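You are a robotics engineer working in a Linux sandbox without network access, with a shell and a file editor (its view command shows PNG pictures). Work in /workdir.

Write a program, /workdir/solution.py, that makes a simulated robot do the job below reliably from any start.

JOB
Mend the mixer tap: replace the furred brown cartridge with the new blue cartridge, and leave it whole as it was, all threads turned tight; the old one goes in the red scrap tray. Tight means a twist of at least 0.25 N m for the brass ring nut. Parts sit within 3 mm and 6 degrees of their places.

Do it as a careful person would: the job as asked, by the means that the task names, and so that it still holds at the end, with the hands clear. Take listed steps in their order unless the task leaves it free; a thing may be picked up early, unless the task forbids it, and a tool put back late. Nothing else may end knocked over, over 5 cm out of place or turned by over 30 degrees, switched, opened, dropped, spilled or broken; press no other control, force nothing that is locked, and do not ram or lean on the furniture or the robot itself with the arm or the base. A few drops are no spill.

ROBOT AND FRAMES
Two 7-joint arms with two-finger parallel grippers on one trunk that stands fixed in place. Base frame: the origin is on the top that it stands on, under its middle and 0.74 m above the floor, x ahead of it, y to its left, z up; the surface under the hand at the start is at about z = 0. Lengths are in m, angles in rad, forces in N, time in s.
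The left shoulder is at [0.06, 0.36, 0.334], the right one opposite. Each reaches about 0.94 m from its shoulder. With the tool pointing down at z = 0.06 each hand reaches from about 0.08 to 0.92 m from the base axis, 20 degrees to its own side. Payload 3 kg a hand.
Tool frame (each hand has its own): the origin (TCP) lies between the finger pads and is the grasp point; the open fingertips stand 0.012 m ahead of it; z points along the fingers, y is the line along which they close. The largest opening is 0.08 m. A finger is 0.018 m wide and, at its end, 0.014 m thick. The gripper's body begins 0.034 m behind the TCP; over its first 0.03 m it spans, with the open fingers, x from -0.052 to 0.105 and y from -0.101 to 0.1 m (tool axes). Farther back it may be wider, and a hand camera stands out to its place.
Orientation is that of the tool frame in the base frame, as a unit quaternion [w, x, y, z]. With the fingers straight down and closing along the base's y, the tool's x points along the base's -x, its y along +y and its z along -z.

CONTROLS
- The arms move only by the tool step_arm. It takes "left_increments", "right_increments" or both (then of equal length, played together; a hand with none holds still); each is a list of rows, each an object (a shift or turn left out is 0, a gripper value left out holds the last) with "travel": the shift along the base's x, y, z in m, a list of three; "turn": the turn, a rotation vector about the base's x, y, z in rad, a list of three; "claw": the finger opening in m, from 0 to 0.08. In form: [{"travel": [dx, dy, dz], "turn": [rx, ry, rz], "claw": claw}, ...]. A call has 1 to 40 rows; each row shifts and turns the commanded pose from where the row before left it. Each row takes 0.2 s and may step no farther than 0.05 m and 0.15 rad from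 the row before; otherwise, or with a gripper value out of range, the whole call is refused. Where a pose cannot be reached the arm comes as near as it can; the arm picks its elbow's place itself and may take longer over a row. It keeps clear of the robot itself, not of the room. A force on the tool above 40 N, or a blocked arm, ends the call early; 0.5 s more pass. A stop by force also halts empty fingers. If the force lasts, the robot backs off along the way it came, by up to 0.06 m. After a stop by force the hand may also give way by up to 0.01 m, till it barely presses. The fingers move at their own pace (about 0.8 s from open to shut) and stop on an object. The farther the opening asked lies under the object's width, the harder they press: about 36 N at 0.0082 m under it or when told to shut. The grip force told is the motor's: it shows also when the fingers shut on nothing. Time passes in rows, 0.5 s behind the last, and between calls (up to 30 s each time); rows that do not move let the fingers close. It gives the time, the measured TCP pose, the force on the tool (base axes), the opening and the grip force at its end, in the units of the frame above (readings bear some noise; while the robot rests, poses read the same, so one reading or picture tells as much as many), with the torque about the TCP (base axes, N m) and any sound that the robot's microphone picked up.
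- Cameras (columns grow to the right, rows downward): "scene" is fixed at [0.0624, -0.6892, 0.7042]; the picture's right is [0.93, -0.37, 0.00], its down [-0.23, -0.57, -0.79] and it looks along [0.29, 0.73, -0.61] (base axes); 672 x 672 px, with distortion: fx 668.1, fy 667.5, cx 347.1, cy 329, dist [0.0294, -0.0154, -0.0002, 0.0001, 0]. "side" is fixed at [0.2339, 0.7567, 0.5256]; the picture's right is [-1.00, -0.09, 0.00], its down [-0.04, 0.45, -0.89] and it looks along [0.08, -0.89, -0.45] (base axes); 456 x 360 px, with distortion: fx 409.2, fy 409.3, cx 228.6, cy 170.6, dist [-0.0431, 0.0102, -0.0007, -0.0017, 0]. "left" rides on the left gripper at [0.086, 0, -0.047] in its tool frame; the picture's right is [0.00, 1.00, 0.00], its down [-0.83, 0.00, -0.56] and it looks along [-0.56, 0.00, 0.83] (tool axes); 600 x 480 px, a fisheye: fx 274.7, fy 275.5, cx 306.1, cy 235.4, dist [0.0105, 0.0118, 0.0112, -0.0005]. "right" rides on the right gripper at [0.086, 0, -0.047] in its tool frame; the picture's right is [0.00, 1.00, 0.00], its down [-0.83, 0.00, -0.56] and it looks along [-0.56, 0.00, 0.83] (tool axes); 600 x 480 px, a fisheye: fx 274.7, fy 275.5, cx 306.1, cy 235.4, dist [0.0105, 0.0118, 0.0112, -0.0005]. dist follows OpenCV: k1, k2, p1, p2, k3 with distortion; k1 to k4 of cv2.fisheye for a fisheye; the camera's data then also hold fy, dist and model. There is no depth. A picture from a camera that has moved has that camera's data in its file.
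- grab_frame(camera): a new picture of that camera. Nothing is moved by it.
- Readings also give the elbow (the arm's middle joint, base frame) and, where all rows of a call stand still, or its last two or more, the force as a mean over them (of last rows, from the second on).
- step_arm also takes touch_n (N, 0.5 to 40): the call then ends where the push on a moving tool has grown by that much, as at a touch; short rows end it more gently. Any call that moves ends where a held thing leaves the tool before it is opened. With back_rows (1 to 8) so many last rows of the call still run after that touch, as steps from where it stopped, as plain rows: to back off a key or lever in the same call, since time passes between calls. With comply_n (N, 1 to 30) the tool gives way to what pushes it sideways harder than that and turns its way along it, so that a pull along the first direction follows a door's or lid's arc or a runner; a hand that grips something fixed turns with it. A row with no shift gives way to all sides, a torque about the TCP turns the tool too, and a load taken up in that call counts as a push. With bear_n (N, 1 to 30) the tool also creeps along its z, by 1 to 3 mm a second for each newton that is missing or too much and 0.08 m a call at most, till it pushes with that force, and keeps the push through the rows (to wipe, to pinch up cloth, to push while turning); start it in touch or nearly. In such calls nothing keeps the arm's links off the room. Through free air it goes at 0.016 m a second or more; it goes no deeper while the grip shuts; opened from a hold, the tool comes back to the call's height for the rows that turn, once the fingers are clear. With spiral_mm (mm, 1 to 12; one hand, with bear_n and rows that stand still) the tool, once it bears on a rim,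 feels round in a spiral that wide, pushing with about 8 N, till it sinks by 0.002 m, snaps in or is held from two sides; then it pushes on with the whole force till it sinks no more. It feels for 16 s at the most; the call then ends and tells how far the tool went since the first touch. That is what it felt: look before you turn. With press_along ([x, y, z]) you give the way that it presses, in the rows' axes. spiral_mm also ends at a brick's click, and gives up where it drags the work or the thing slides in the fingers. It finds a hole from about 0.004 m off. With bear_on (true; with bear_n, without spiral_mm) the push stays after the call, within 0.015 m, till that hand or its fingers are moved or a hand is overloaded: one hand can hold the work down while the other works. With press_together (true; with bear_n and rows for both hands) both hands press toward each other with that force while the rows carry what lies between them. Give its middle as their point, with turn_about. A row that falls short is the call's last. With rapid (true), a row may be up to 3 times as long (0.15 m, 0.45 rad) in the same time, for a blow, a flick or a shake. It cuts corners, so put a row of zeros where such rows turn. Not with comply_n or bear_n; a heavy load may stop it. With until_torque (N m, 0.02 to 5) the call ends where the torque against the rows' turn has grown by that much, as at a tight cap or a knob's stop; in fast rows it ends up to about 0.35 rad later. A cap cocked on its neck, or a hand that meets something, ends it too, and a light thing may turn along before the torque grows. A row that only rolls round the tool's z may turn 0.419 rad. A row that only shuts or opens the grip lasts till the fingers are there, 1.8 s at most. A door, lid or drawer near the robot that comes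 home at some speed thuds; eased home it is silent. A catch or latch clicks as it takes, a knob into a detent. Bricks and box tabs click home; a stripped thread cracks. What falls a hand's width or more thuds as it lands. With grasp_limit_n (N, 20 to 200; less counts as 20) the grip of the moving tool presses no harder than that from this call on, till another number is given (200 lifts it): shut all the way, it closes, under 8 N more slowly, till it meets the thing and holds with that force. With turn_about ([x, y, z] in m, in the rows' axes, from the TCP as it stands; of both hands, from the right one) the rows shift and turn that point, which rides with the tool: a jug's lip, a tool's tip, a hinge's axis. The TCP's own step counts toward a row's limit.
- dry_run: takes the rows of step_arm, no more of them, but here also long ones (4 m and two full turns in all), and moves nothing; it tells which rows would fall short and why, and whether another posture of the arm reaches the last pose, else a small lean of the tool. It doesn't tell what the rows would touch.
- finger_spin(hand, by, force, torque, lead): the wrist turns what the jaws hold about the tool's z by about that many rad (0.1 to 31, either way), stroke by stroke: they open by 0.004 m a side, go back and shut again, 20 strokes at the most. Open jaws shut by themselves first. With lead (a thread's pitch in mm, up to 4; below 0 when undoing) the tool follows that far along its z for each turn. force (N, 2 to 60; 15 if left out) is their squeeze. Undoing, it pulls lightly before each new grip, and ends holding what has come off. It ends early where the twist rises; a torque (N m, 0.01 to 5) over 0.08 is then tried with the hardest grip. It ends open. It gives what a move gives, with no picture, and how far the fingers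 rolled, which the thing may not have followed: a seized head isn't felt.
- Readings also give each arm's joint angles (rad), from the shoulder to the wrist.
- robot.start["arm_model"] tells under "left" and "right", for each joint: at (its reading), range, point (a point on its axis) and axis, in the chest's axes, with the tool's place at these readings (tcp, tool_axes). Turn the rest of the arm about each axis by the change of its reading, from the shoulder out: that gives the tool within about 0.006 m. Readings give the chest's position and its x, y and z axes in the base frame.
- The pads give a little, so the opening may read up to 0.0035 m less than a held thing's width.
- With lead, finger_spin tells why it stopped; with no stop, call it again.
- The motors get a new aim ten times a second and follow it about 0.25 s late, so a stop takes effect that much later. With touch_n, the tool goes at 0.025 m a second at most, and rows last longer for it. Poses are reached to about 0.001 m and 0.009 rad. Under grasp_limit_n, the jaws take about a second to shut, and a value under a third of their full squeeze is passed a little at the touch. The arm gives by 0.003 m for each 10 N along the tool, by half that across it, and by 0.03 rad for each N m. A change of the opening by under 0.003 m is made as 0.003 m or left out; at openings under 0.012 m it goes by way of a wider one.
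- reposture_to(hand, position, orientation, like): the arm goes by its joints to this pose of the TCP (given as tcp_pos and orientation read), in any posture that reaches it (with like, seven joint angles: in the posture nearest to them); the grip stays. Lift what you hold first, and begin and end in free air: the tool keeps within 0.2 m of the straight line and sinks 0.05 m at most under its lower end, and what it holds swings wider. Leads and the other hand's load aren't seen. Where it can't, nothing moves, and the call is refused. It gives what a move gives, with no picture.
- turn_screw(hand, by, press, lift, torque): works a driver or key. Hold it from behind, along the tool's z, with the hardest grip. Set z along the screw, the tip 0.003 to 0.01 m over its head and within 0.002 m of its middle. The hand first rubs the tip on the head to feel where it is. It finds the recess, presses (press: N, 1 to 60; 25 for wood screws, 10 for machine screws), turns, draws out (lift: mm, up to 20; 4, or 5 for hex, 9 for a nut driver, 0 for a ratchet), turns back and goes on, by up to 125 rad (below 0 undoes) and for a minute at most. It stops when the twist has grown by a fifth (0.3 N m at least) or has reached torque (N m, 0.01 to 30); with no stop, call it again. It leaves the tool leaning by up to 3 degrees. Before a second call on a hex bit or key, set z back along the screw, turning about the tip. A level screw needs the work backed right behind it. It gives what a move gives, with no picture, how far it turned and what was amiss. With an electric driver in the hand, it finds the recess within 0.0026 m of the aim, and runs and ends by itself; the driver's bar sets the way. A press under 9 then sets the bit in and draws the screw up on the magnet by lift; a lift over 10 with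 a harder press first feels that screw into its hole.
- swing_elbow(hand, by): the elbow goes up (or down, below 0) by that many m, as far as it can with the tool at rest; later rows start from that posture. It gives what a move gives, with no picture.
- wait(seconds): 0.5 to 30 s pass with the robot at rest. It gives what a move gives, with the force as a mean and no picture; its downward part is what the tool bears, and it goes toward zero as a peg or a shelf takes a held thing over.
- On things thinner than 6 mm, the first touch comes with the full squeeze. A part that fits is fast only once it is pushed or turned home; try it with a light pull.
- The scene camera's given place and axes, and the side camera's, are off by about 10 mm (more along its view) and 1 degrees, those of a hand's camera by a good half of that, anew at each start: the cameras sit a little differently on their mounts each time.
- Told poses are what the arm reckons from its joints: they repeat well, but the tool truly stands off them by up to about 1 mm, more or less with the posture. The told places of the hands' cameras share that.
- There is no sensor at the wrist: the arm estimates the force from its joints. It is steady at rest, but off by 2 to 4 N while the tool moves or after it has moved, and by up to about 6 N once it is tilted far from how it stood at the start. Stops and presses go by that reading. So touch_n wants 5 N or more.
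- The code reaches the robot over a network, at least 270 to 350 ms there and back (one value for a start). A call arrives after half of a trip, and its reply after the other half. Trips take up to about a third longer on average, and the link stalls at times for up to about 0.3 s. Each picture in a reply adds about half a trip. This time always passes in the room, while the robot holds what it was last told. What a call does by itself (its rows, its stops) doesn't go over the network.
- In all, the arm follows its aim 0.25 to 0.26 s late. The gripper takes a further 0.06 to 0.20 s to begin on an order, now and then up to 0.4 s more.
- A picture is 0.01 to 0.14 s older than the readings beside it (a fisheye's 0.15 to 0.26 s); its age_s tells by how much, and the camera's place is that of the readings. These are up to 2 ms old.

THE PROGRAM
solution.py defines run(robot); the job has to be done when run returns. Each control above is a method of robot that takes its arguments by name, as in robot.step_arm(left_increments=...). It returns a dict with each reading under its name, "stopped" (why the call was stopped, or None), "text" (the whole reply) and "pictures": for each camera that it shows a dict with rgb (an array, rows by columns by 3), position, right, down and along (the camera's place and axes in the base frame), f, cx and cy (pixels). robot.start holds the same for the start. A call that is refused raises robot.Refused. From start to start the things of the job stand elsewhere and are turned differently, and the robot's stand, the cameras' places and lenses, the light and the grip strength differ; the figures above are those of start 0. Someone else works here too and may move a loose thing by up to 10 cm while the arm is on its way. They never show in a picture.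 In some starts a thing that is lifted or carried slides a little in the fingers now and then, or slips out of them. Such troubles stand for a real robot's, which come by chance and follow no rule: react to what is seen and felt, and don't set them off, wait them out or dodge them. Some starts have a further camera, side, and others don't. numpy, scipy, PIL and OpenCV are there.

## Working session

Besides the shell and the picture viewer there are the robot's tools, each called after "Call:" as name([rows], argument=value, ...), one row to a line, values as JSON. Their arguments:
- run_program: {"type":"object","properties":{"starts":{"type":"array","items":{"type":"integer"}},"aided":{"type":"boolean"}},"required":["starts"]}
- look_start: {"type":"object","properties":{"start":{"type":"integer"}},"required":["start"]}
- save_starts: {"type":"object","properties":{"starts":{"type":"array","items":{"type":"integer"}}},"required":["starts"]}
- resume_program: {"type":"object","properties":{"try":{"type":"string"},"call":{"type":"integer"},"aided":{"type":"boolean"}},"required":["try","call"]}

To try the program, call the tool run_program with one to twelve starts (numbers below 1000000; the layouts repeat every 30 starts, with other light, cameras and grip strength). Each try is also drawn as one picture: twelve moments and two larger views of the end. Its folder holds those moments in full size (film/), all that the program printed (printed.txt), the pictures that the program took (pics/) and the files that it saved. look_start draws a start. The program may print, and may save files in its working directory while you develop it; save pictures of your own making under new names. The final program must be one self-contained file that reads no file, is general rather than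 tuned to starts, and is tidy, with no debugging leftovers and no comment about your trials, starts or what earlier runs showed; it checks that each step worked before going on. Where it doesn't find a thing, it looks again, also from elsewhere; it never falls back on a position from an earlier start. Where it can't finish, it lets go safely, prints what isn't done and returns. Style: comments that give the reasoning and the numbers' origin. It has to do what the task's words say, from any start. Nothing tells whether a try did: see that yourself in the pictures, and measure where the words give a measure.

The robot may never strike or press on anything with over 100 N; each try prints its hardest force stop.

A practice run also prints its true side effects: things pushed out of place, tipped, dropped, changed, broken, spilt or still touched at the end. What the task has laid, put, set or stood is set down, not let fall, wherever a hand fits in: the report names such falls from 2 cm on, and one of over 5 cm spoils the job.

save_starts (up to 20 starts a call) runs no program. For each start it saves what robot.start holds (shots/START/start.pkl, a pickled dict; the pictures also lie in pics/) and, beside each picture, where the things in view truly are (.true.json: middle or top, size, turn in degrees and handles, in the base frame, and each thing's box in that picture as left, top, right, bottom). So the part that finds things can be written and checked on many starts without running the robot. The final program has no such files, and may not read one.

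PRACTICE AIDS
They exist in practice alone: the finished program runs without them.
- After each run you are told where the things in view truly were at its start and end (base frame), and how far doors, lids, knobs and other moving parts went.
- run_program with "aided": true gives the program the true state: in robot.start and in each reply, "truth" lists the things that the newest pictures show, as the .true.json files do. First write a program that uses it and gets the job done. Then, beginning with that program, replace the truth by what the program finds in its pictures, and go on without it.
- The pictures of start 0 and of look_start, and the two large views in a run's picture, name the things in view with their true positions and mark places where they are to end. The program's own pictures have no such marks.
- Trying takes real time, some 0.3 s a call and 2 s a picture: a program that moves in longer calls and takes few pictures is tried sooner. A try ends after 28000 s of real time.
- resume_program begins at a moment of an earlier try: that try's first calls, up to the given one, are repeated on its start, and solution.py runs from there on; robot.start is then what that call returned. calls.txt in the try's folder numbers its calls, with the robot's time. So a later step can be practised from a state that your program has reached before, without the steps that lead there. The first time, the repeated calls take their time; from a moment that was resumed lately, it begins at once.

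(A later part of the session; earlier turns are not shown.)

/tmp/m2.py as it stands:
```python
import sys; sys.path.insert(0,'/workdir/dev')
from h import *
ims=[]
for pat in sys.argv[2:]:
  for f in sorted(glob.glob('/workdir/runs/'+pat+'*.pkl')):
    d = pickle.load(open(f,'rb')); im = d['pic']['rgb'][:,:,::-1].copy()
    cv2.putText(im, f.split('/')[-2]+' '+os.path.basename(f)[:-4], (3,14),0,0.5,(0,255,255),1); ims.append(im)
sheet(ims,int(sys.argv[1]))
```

```bash
cd /workdir/runs; sed -n '231,247p' 021_start16/log.txt | cut -c1-330; echo; grep -n -B16 -A6 'pressed lever' 021_start0/log.txt | cut -c1-250; grep -h 'stopped in row' 021_start16/log.txt | sed 's/.*stopped in row [0-9]*//' | sort | uniq -c
```

```text
# grasp 0.02 skew 0
[379.4] r p=[ 0.5286 -0.1256  0.2498] yaw=3.1 lean=[-0.1 -0.2] F=[-0.6  0.7 -1.3] Tz=-0.01 w=0.0798 g=0 j7=-2.69 
[386.7] r p=[ 0.4986 -0.1717  0.0721] yaw=179.9 lean=[ 0.1 -0.2] F=[-0.9 -0.4 -0.4] Tz=0.14 w=0.0718 g=0 j7=0.86 
@ 039_fetch-pick_up_ringnut
# see ring nut 0.5 at [ 0.5   -0.171  0.013] tilt 0 ERR [ 0.1  0.6 -0.8]  truetilt 0
[388.6] r p=[ 0.4991 -0.1716  0.0568] yaw=-171.9 lean=[ 0.1 -0.1] F=[ 0.   0.3 -1.3] Tz=0.13 w=0.0718 g=0 j7=0.76 
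[389.7] r p=[ 0.4993 -0.1717  0.0571] yaw=-172.0 lean=[ 0.1 -0.1] F=[-0.4  0.2 -1.1] Tz=0.13 w=0.0718 g=0 j7=0.77 
[390.7] r p=[ 0.5003 -0.1716  0.0568] yaw=-172.0 lean=[ 0.1 -0.1] F=[-0.4  0.6 -1.3] Tz=0.16 w=0.0718 g=0 j7=0.76 
[393.4] r p=[ 0.5005 -0.1715  0.0221] yaw=-172.0 lean=[ 0.1 -0.1] F=[-1.4  0.8 -0.3] Tz=0.11 w=0.0718 g=0 j7=0.84 
[395.2] r p=[ 0.5005 -0.1715  0.0222] yaw=-172.0 lean=[-0.1  0.2] F=[-1.2  0.7 -0.3] Tz=0.09 w=0.0501 g=28 j7=0.83 
[396.9] r p=[ 0.5006 -0.1719  0.1281] yaw=-172.0 lean=[-0.2  0.2] F=[-0.5 -0.5 -1.3] Tz=0.00 w=0.0160 g=0 j7=0.56 stopped in row 5 (right hand): the held thing left the tool; the commanded pose is now the measured one
# TROUBLE the part slipped out of the fingers
[398.8] r p=[ 0.5005 -0.1718  0.1278] yaw=-171.9 lean=[-0.2  0.2] F=[-0.6  0.  -1.1] Tz=-0.01 w=0.0722 g=0 j7=0.56 
[401.6] r p=[ 0.5004 -0.1716  0.1682] yaw=-172.0 lean=[-0.2  0.2] F=[-0.4  0.  -2.2] Tz=0.07 w=0.0722 g=0 j7=0.41 
[403.6] r p=[ 0.5001 -0.1709  0.2503] yaw=-171.9 lean=[-0.1  0.2] F=[-0.5  0.  -1. ] Tz=-0.04 w=0.0722 g=0 j7=0.12 
[405.1] r p=[ 0.5009 -0.1726  0.2498] yaw=179.7 lean=[0. 0.] F=[-1.3  1.5 -1.2] Tz=0.04 w=0.0800 g=0 j7=0.25 
@ 040_search-look_over_ringnut

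362-@ 045_fit-insert_lever
363-# held lever 0.35 at [ 0.258 -0.013  0.2  ] tilt 0 ERR [0.1 0.1 0.6] dyaw -0.2 truetilt 1
364-[548.0] r p=[0.2759 0.0224 0.2009] yaw=-116.9 lean=[-0.   0.5] F=[-1.3 -0.2  0.4] Tz=0.15 w=0.0315 g=36 j7=-0.65 
365-[550.5] r p=[0.2761 0.0228 0.1861] yaw=-116.9 lean=[-0.   0.5] F=[-2.1 -0.9  2.2] Tz=0.06 w=0.0315 g=37 j7=-0.66 stopped in row 8 (right hand): the force on the tool changed by as much as was asked; the commanded pose now lies on the row's line, 
366-[552.0] r p=[0.2761 0.023  0.1858] yaw=-116.9 lean=[-0.4  0.3] F=[-1.2 -0.8  1.6] Tz=0.07 w=0.0315 g=36 j7=-0.65 stopped in row 3 (right hand): the force on the tool changed by as much as was asked; the commanded pose now lies on the row's line, 
367-# foot lever 0.001866291451807528
368-[554.2] r p=[0.2762 0.0231 0.1857] yaw=-116.9 lean=[-0.1  0.4] F=[-2.1 -2.1  9.3] Tz=0.03 w=0.0315 g=36 j7=-0.65 
369-[555.2] r p=[0.2761 0.023  0.1858] yaw=-116.9 lean=[-0.   0.3] F=[ 0.2 -0.3  0.6] Tz=0.04 w=0.0315 g=36 j7=-0.65 
370-[556.8] r p=[0.2761 0.023  0.1858] yaw=-116.9 lean=[-0.   0.3] F=[ 0.8  0.  -0.4] Tz=0.03 w=0.0536 g=0 j7=-0.65 
371-[557.8] r p=[0.2761 0.0229 0.2204] yaw=-116.9 lean=[-0.   0.3] F=[ 1.5 -0.9 -1. ] Tz=0.06 w=0.0536 g=0 j7=-0.63 
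372-[558.8] r p=[0.2746 0.0219 0.2163] yaw=-116.9 lean=[-0.   0.3] F=[ 1.4 -0.4  0.4] Tz=0.10 w=0.0536 g=0 j7=-0.63 
373-[560.6] r p=[0.2745 0.0218 0.2163] yaw=-116.9 lean=[-0.   0.3] F=[ 1.3 -0.4  0.4] Tz=0.11 w=0.0000 g=28 j7=-0.63 
374-[562.8] r p=[0.2753 0.0216 0.2063] yaw=-116.9 lean=[-0.   0.3] F=[-0.5 -0.6  1.9] Tz=0.11 w=0.0000 g=28 j7=-0.64 stopped in row 6 (right hand): the force on the tool changed by as much as was asked; the commanded pose now lies on the row's line, 
375-[564.2] r p=[0.2752 0.0216 0.2063] yaw=-116.9 lean=[0.1 0.1] F=[ 0.  -0.5  1.7] Tz=0.07 w=0.0000 g=28 j7=-0.64 stopped in row 3 (right hand): the force on the tool changed by as much as was asked; the commanded pose now lies on the row's line, as
376-[566.4] r p=[0.2748 0.0214 0.2049] yaw=-116.9 lean=[0.  0.2] F=[-4.7 -6.2 24.3] Tz=0.08 w=0.0000 g=28 j7=-0.64 heard: snap
377-[567.4] r p=[0.2752 0.0219 0.2053] yaw=-116.9 lean=[0.3 0. ] F=[2.9 1.3 2.5] Tz=0.08 w=0.0000 g=29 j7=-0.64 heard: pop
378:# pressed lever 0.0012999999999999956 heard: snapheard: pop
379-[568.4] r p=[0.2735 0.0215 0.2144] yaw=-117.1 lean=[-0.1  0.2] F=[-1.2  0.2 -1.2] Tz=0.08 w=0.0000 g=28 j7=-0.62 heard: snap
380-[569.4] r p=[0.2738 0.0208 0.2507] yaw=-116.9 lean=[-0.2  0. ] F=[-0.3 -0.4 -1.2] Tz=-0.01 w=0.0000 g=28 j7=-0.61 
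381-[570.6] r p=[0.2741 0.0208 0.2352] yaw=-117.0 lean=[-0.4  0.3] F=[-0.7  0.2  2.1] Tz=0.07 w=0.0780 g=2 j7=-0.61 
382-@ 046_check_seat-hover_over_tap_lever
383-# seat lever 0.001 0.3 at [ 0.258 -0.012  0.181] tilt 0 ERR [-0.8  0.5  1. ] dyaw -0.1 truetilt 0
384-[572.7] r p=[0.2734 0.0214 0.2503] yaw=-116.9 lean=[-0.2  0.1] F=[-0.1  0.7 -0.3] Tz=0.08 w=0.0796 g=0 j7=-0.61 
     20  (right hand): the force on the tool changed by as much as was asked; the commanded pose now lies on the row's line, as far along as the tool got
      1  (right hand): the force on the tool passed its limit at 40 N (the readings are from after the stop); the commanded pose is now the measured one
      1  (right hand): the held thing left the tool; the commanded pose is now the measured one
```

```bash
cd /workdir/runs; ls 021_start16 | sed -n '28,48p'; python /tmp/m2.py 3 021_start0/008 021_start0/009 021_start0/010 021_start0/011 021_start0/012 021_start16/036
```

```text
027_fetch-look_over_newcartridge.pkl
028_fetch-pick_up_newcartridge.pkl
029_insert-hover_over_tap_newcartridge.pkl
030_fit-insert_newcartridge.pkl
031_check_seat-hover_over_tap_newcartridge.pkl
032_fetch-look_over_ringnut.pkl
033_fetch-pick_up_ringnut.pkl
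034_search-look_over_ringnut.pkl
035_examine-look_round_ringnut.pkl
036_examine-look_round_ringnut.pkl
037_examine-look_round_ringnut.pkl
038_examine-look_round_ringnut.pkl
039_fetch-pick_up_ringnut.pkl
040_search-look_over_ringnut.pkl
041_examine-look_round_ringnut.pkl
042_examine-look_round_ringnut.pkl
043_examine-look_round_ringnut.pkl
044_examine-look_round_ringnut.pkl
045_fetch-pick_up_ringnut.pkl
046_insert-hover_over_tap_ringnut.pkl
047_fit-insert_ringnut.pkl
```

View /tmp/a.png

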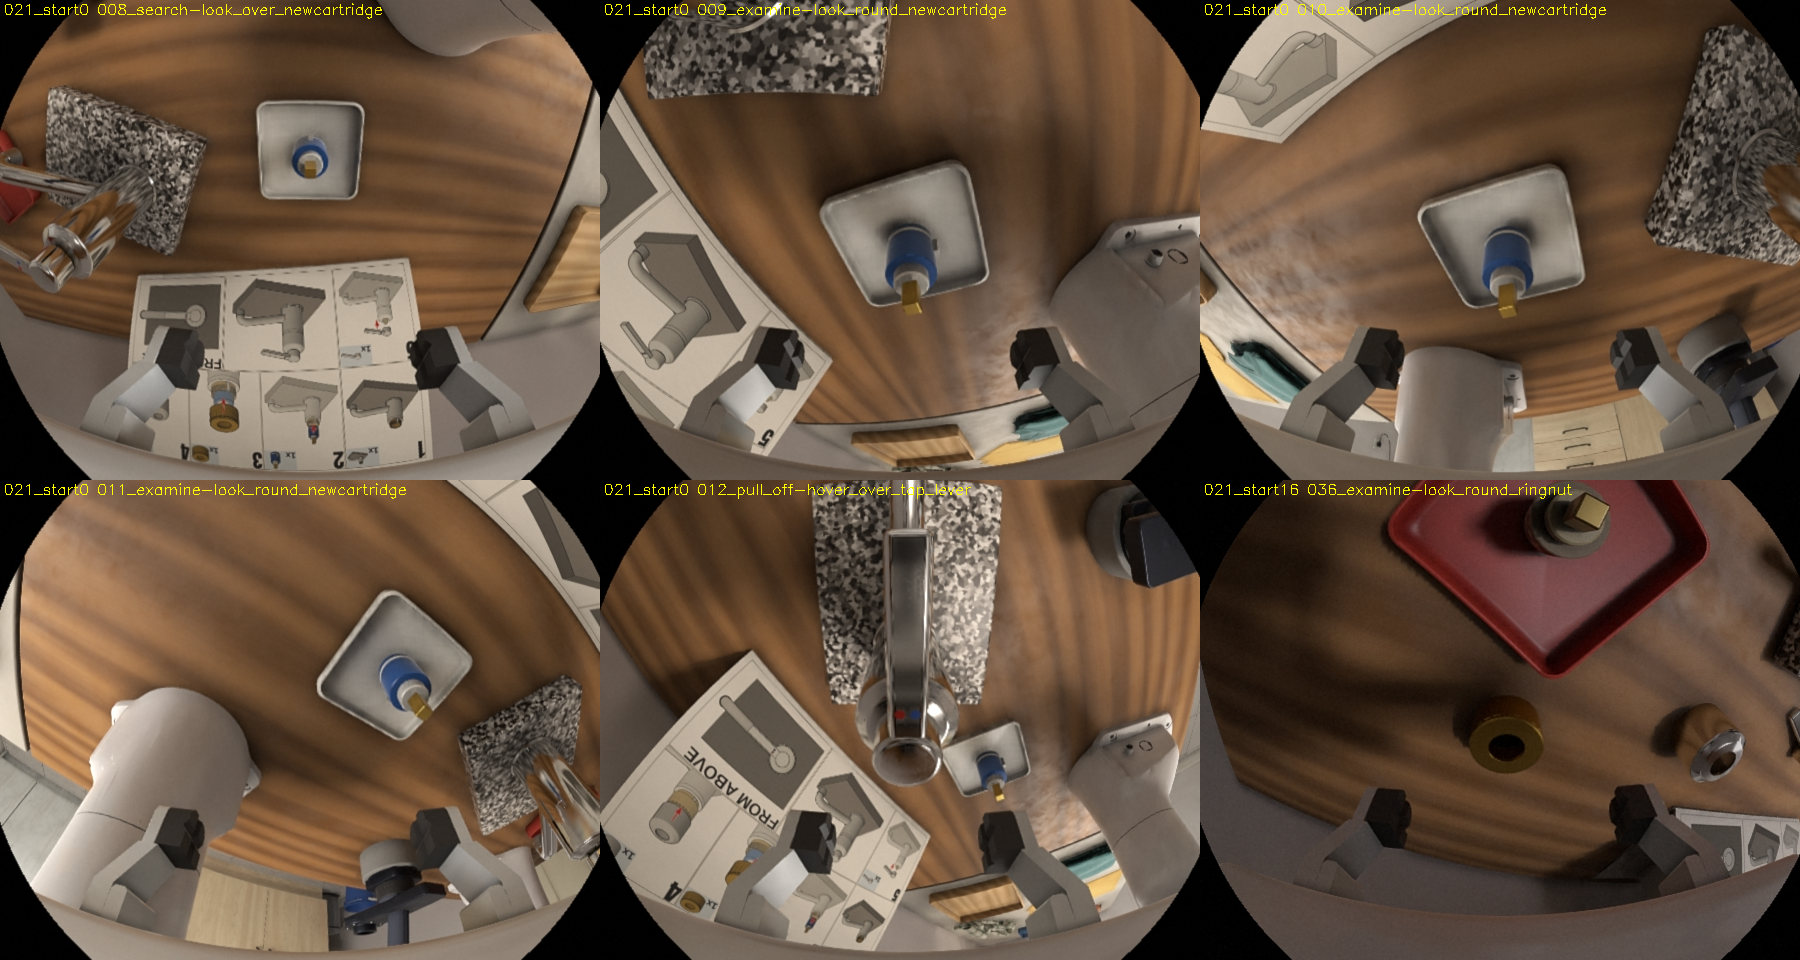

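```bash
cd /workdir/runs; cat 019_start*/printed.txt | cut -c1-420; grep -B5 -A3 'passed its limit' 021_start16/log.txt | cut -c1-200; grep -B4 -A3 'pressed lever' 021_start3/log.txt | cut -c1-200;  grep -h -B1 -A1 heard 019_start1/log.txt | sed -n 1,50p | cut -c1-140
```

```text
snap//0>/0 4.6 4.5 | //0>snap/0 5.8 4.6 | snap//0>/0 4.7 4.6 | //0>snap/0 5.8 4.5 | snap//0>/0 4.7 4.6 | //0>snap/0 5.9 4.6
TROUBLE the hand met something on its way ['run', 'move'] [ 0.5404 -0.2919  0.0321] ['snap//0>/0 4.6 4.5', '//0>snap/0 5.8 4.6', 'snap//0>/0 4.7 4.6', '//0>snap/0 5.8 4.5', 'snap//0>/0 4.7 4.6', '//0>snap/0 5.9 4.6']
TROUBLE the hand met something on its way ['run', 'move'] [0.3295 0.1291 0.2165] []
snap//0>pop/0 0.9 0.8 | //0>snap/0 5.5 4.3 | snap//0>pop/0 0.8 -0.3 | //0>snap/0 5.4 4.2 | snap//0>/0 4.3 4.2 | //0>snap/0 5.5 4.2
TROUBLE the hand met something on its way ['run', 'move'] [ 0.5211 -0.3227  0.0317] ['snap//0>pop/0 0.9 0.8', '//0>snap/0 5.5 4.3', 'snap//0>pop/0 0.8 -0.3', '//0>snap/0 5.4 4.2', 'snap//0>/0 4.3 4.2', '//0>snap/0 5.5 4.2']
snap//0>/0 5.2 5.2 | //0>snap/0 6.2 5.1 | snap//0>/0 5.1 5.1 | //0>snap/0 6.2 5.1 | snap//0>pop/0 1.7 -2.9 | //0>snap/0 6.4 5.1
stuck [[20, 0.0563, ('wait', 0.035), ('push', 0.023)], [20, 0.0565, ('wait', 0.034), ('push', 0.035), ('regrip', 0.023)]]
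snap//0>/0 4.8 4.8 | //0>snap/0 5.9 4.7 | snap//0>/0 4.7 4.6 | //0>snap/0 5.9 4.8 | snap//0>/0 4.7 4.6 | //0>snap/0 6.0 5.6
TROUBLE the hand met something on its way ['run', 'move'] [ 0.5088 -0.3312  0.0323] ['snap//0>/0 4.8 4.8', '//0>snap/0 5.9 4.7', 'snap//0>/0 4.7 4.6', '//0>snap/0 5.9 4.8', 'snap//0>/0 4.7 4.6', '//0>snap/0 6.0 5.6']
snap//0>/0 4.3 4.2 | //0>snap/0 5.8 4.7 | snap//0>/0 4.7 4.6 | //0>snap/0 5.7 4.4 | /snap/0>/0 4.6 4.5 | //0>snap/0 5.8 4.5
TROUBLE the hand met something on its way ['run', 'move'] [ 0.4733 -0.2783  0.032 ] ['snap//0>/0 4.3 4.2', '//0>snap/0 5.8 4.7', 'snap//0>/0 4.7 4.6', '//0>snap/0 5.7 4.4', '/snap/0>/0 4.6 4.5', '//0>snap/0 5.8 4.5']
[604.5] r p=[0.2391 0.1467 0.1901] yaw=-124.5 lean=[-0.1 -0.1] F=[-0.2  0.2 -0.4] Tz=-0.01 w=0.0782 g=0 j7=0.61 
[606.3] r p=[0.2391 0.1467 0.1901] yaw=-124.5 lean=[-0.1 -0.1] F=[-0.3  0.4 -0.5] Tz=0.00 w=0.0262 g=0 j7=0.61 
[608.8] r p=[0.2392 0.1473 0.1795] yaw=-124.5 lean=[-0.1 -0.1] F=[-1.   0.   0.9] Tz=0.03 w=0.0262 g=0 j7=0.63 stopped in row 8 (right hand): the force on the tool changed by as much as was asked; the
[610.2] r p=[0.2391 0.1475 0.1795] yaw=-124.5 lean=[-0.1 -0.1] F=[ 0.1 -0.8  1. ] Tz=0.02 w=0.0262 g=0 j7=0.63 stopped in row 3 (right hand): the force on the tool changed by as much as was asked; the
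[612.5] r p=[0.2393 0.1474 0.1781] yaw=-124.5 lean=[-0.1 -0.1] F=[-0.2 -8.2 24.7] Tz=0.12 w=0.0262 g=0 j7=0.63 heard: snap
[613.6] r p=[0.2394 0.1475 0.1784] yaw=-124.5 lean=[-0.3 -0. ] F=[ 0.3 -0.5  1.2] Tz=0.00 w=0.0261 g=0 j7=0.63 stops so far: 1, the hardest at 40 N | stopped in row 1 (right hand): the force on the to
# pressed dome 0.00040000000000001146 heard: snap
[614.6] r p=[0.2384 0.1468 0.1899] yaw=-124.5 lean=[-0.1 -0.1] F=[-0.4  1.6 -1. ] Tz=-0.04 w=0.0262 g=0 j7=0.61 stops so far: 1, the hardest at 40 N
[616.0] r p=[0.2385 0.1466 0.2494] yaw=-124.5 lean=[-0.1 -0.1] F=[-1.4 -1.1 -1.4] Tz=-0.05 w=0.0262 g=0 j7=0.48 stops so far: 1, the hardest at 40 N
[572.0] r p=[0.3309 0.0121 0.206 ] yaw=-101.0 lean=[-0.  -0.3] F=[ 1.1 -2.   2.5] Tz=-0.04 w=0.0000 g=31 j7=-0.61 stopped in row 6 (right hand): the force on the tool changed by as much as was asked; 
[573.4] r p=[0.331  0.0121 0.206 ] yaw=-101.0 lean=[-0.  -0.2] F=[ 0.1 -1.4  1.5] Tz=-0.22 w=0.0000 g=31 j7=-0.60 stopped in row 3 (right hand): the force on the tool changed by as much as was asked; 
[575.6] r p=[0.3308 0.0121 0.2046] yaw=-100.9 lean=[-0.1 -0.1] F=[-8.1 -8.5 22. ] Tz=0.02 w=0.0000 g=31 j7=-0.60 heard: snap
[576.6] r p=[0.3316 0.0119 0.2054] yaw=-100.9 lean=[-0.  -0.2] F=[ 0.5 -1.4  1.5] Tz=-0.05 w=0.0000 g=32 j7=-0.60 heard: pop
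# pressed lever 0.0013999999999999846 heard: snapheard: pop
[577.7] r p=[0.3312 0.0122 0.2159] yaw=-101.4 lean=[-0.  -0.2] F=[ 1.7 -1.6  0.4] Tz=-0.31 w=0.0000 g=31 j7=-0.63 
[580.1] r p=[0.3312 0.0129 0.2044] yaw=-101.4 lean=[-0.1 -0.1] F=[ 1.2 -1.5  1.2] Tz=0.07 w=0.0000 g=31 j7=-0.58 heard: snap | stopped in row 8 (right hand): the force on the tool changed by as much a
[581.5] r p=[0.3316 0.0123 0.2045] yaw=-101.4 lean=[-0.1 -0.1] F=[ 0.8 -0.5  1. ] Tz=0.07 w=0.0000 g=31 j7=-0.59 stopped in row 3 (right hand): the force on the tool changed by as much as was asked; t
[54.7] r p=[0.3704 0.0098 0.1849] yaw=-80.7 lean=[-0.2  0.1] F=[-1.4 -1.5  0.6] Tz=-0.10 w=0.0313 g=37 j7=-0.84 
[56.6] r p=[0.3711 0.0096 0.2037] yaw=-80.7 lean=[-0.1 -0.1] F=[ 0.1  0.9 -1.9] Tz=0.11 w=0.0313 g=37 j7=-0.86 heard: pop
[57.7] r p=[0.3712 0.0096 0.202 ] yaw=-80.7 lean=[-0.1 -0.1] F=[ 0.7  0.8 -0.6] Tz=0.10 w=0.0313 g=38 j7=-0.86 
--
[61.9] r p=[0.371  0.0097 0.1865] yaw=-80.7 lean=[-0.1 -0.1] F=[-3.  -0.2  1. ] Tz=0.06 w=0.0313 g=37 j7=-0.84 stopped in row 2 (right hand)
[64.1] r p=[0.3703 0.0099 0.1848] yaw=-80.6 lean=[ 0.2 -0.1] F=[-11.1  -5.2  23. ] Tz=-0.03 w=0.0313 g=37 j7=-0.84 heard: snap
[66.1] r p=[0.3703 0.0098 0.1848] yaw=-80.6 lean=[ 0.2 -0.1] F=[-2.5  0.8  0.5] Tz=-0.01 w=0.0542 g=0 j7=-0.84 
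--
[89.7] r p=[0.3706 0.0098 0.1838] yaw=-80.6 lean=[ 0.2 -0.1] F=[-0.3 -0.5  0.1] Tz=0.04 w=0.0316 g=37 j7=-0.84 stops so far: 1, the hardest 
[91.5] r p=[0.3702 0.0094 0.2025] yaw=-80.6 lean=[ 0.1 -0.1] F=[ 1.1 -0.3 -0.6] Tz=-0.04 w=0.0316 g=37 j7=-0.86 heard: pop | stops so far: 1
[92.6] r p=[0.3711 0.0096 0.2014] yaw=-80.7 lean=[ 0.1 -0.1] F=[ 1.9 -0.4 -0.3] Tz=0.00 w=0.0316 g=37 j7=-0.86 stops so far: 1, the hardest 
--
[107.7] r p=[0.3707 0.0104 0.2058] yaw=-81.1 lean=[-0.  0.] F=[-0.7 -0.3  0.8] Tz=0.02 w=0.0000 g=24 j7=-0.85 stops so far: 1, the hardest a
[110.0] r p=[0.3706 0.0103 0.2046] yaw=-80.9 lean=[ 0.  -0.2] F=[-6.8 -7.9 25. ] Tz=0.06 w=0.0000 g=24 j7=-0.85 heard: snap | stops so far: 
[111.0] r p=[0.3703 0.0099 0.2247] yaw=-81.1 lean=[-0.  0.] F=[-1.2  0.6  0.5] Tz=0.05 w=0.0000 g=23 j7=-0.87 stops so far: 1, the hardest a
--
[125.8] r p=[0.3705 0.0095 0.1843] yaw=-80.6 lean=[-0.   0.2] F=[-0.9 -0.4 -0.8] Tz=0.08 w=0.0316 g=37 j7=-0.85 stops so far: 1, the hardest
[127.6] r p=[0.3714 0.0098 0.2032] yaw=-80.6 lean=[0.1 0.2] F=[-0.8 -0.7 -3. ] Tz=-0.09 w=0.0316 g=37 j7=-0.87 heard: pop | stops so far: 1,
[128.7] r p=[0.3713 0.0096 0.2014] yaw=-80.6 lean=[-0.   0.2] F=[-0.7 -0.9 -2.3] Tz=-0.03 w=0.0316 g=37 j7=-0.86 stops so far: 1, the hardes
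--
[135.0] r p=[0.3707 0.0099 0.1855] yaw=-81.1 lean=[-0.   0.2] F=[-0.7  0.9  1.4] Tz=0.17 w=0.0316 g=37 j7=-0.84 stops so far: 1, the hardest
[137.2] r p=[0.3706 0.0097 0.1843] yaw=-81.1 lean=[0.1 0.1] F=[-8.7 -7.7 25.2] Tz=0.02 w=0.0316 g=37 j7=-0.84 heard: snap | stops so far: 1,
[139.3] r p=[0.3706 0.0097 0.1842] yaw=-81.1 lean=[0.1 0.1] F=[-1.7  0.5  0.7] Tz=0.03 w=0.0534 g=0 j7=-0.84 stops so far: 1, the hardest at
--
[163.7] r p=[0.3707 0.0098 0.184 ] yaw=-80.8 lean=[-0.2  0.1] F=[-2.7 -1.8  2. ] Tz=0.20 w=0.0316 g=37 j7=-0.84 stops so far: 1, the hardest
[165.5] r p=[0.3713 0.0099 0.2029] yaw=-80.8 lean=[-0.2 -0. ] F=[-0.3 -0.1 -2.4] Tz=-0.08 w=0.0316 g=37 j7=-0.86 heard: pop | stops so far: 
[166.6] r p=[0.3713 0.0097 0.2015] yaw=-80.8 lean=[-0.2 -0. ] F=[-0.6  0.5 -1.8] Tz=0.12 w=0.0316 g=37 j7=-0.85 stops so far: 1, the hardest
--
[181.7] r p=[0.3715 0.0105 0.2058] yaw=-80.7 lean=[-0.2 -0. ] F=[-0.5  0.   0.6] Tz=-0.04 w=0.0000 g=29 j7=-0.86 stops so far: 1, the hardes
[184.0] r p=[0.3714 0.0101 0.2045] yaw=-80.7 lean=[-0.2 -0. ] F=[-7.9 -7.2 25.4] Tz=0.08 w=0.0000 g=29 j7=-0.86 heard: snap | stops so far: 
[185.1] r p=[0.371  0.0097 0.2233] yaw=-80.8 lean=[-0.2  0.1] F=[-1.6 -0.5 -0.6] Tz=-0.04 w=0.0000 g=28 j7=-0.87 stops so far: 1, the hardes
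--
[199.9] r p=[0.3705 0.0097 0.1846] yaw=-81.0 lean=[-0.   0.2] F=[-3.1 -0.5  0.4] Tz=0.13 w=0.0313 g=37 j7=-0.84 stops so far: 1, the hardest
[201.8] r p=[0.3705 0.009  0.2032] yaw=-81.0 lean=[0.1 0.1] F=[-1.5 -1.7 -1.9] Tz=-0.02 w=0.0313 g=37 j7=-0.86 heard: pop | stops so far: 1,
[203.0] r p=[0.3706 0.0093 0.2017] yaw=-81.0 lean=[0.1 0.1] F=[-1.6 -0.8 -1.4] Tz=0.05 w=0.0313 g=37 j7=-0.86 stops so far: 1, the hardest a
--
[207.1] r p=[0.3705 0.0099 0.1859] yaw=-81.0 lean=[0.1 0.1] F=[-1.   0.  -0.6] Tz=-0.04 w=0.0313 g=36 j7=-0.84 stops so far: 1, the hardest 
[209.4] r p=[0.3706 0.0096 0.1848] yaw=-81.0 lean=[0.1 0.1] F=[-7.6 -8.1 23.8] Tz=0.09 w=0.0313 g=36 j7=-0.84 heard: snap | stops so far: 1,
[211.4] r p=[0.3705 0.0095 0.1848] yaw=-81.0 lean=[0.1 0.1] F=[-0.2  0.  -0.6] Tz=0.09 w=0.0542 g=0 j7=-0.84 stops so far: 1, the hardest at
--
[235.7] r p=[0.3707 0.0097 0.1843] yaw=-80.9 lean=[-0.2 -0. ] F=[-1.5 -0.8 -1.1] Tz=0.08 w=0.0316 g=37 j7=-0.83 stops so far: 1, the hardest
[237.6] r p=[0.37   0.0099 0.203 ] yaw=-80.9 lean=[-0.2 -0. ] F=[-0.3 -0.4 -3. ] Tz=-0.06 w=0.0316 g=37 j7=-0.85 heard: pop | stops so far: 
[238.7] r p=[0.3701 0.0097 0.2013] yaw=-80.9 lean=[-0.2 -0. ] F=[-0.5 -0.4 -2.5] Tz=-0.01 w=0.0316 g=37 j7=-0.85 stops so far: 1, the hardes
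--
[254.8] r p=[0.3701 0.0103 0.2059] yaw=-80.9 lean=[ 0.2 -0.1] F=[-1.  -0.4 -0.1] Tz=0.09 w=0.0000 g=25 j7=-0.86 stops so far: 1, the hardest
[257.0] r p=[0.37   0.0102 0.2046] yaw=-80.9 lean=[ 0.2 -0.1] F=[-8.5 -9.1 24.3] Tz=0.08 w=0.0000 g=25 j7=-0.85 heard: snap | stops so far: 
[258.2] r p=[0.37   0.01   0.2242] yaw=-80.9 lean=[ 0.3 -0.2] F=[-0.6 -1.1  1.4] Tz=-0.07 w=0.0000 g=26 j7=-0.87 stops so far: 1, the hardes
--
[272.8] r p=[0.3704 0.0095 0.184 ] yaw=-80.9 lean=[0.  0.4] F=[-3.4 -1.6  1.1] Tz=0.30 w=0.0316 g=37 j7=-0.84 stops so far: 1, the hardest a
[274.7] r p=[0.3711 0.0093 0.2032] yaw=-81.1 lean=[0.1 0.3] F=[-0.5  0.2 -2.3] Tz=0.06 w=0.0316 g=37 j7=-0.86 heard: pop | stops so far: 1, 
```

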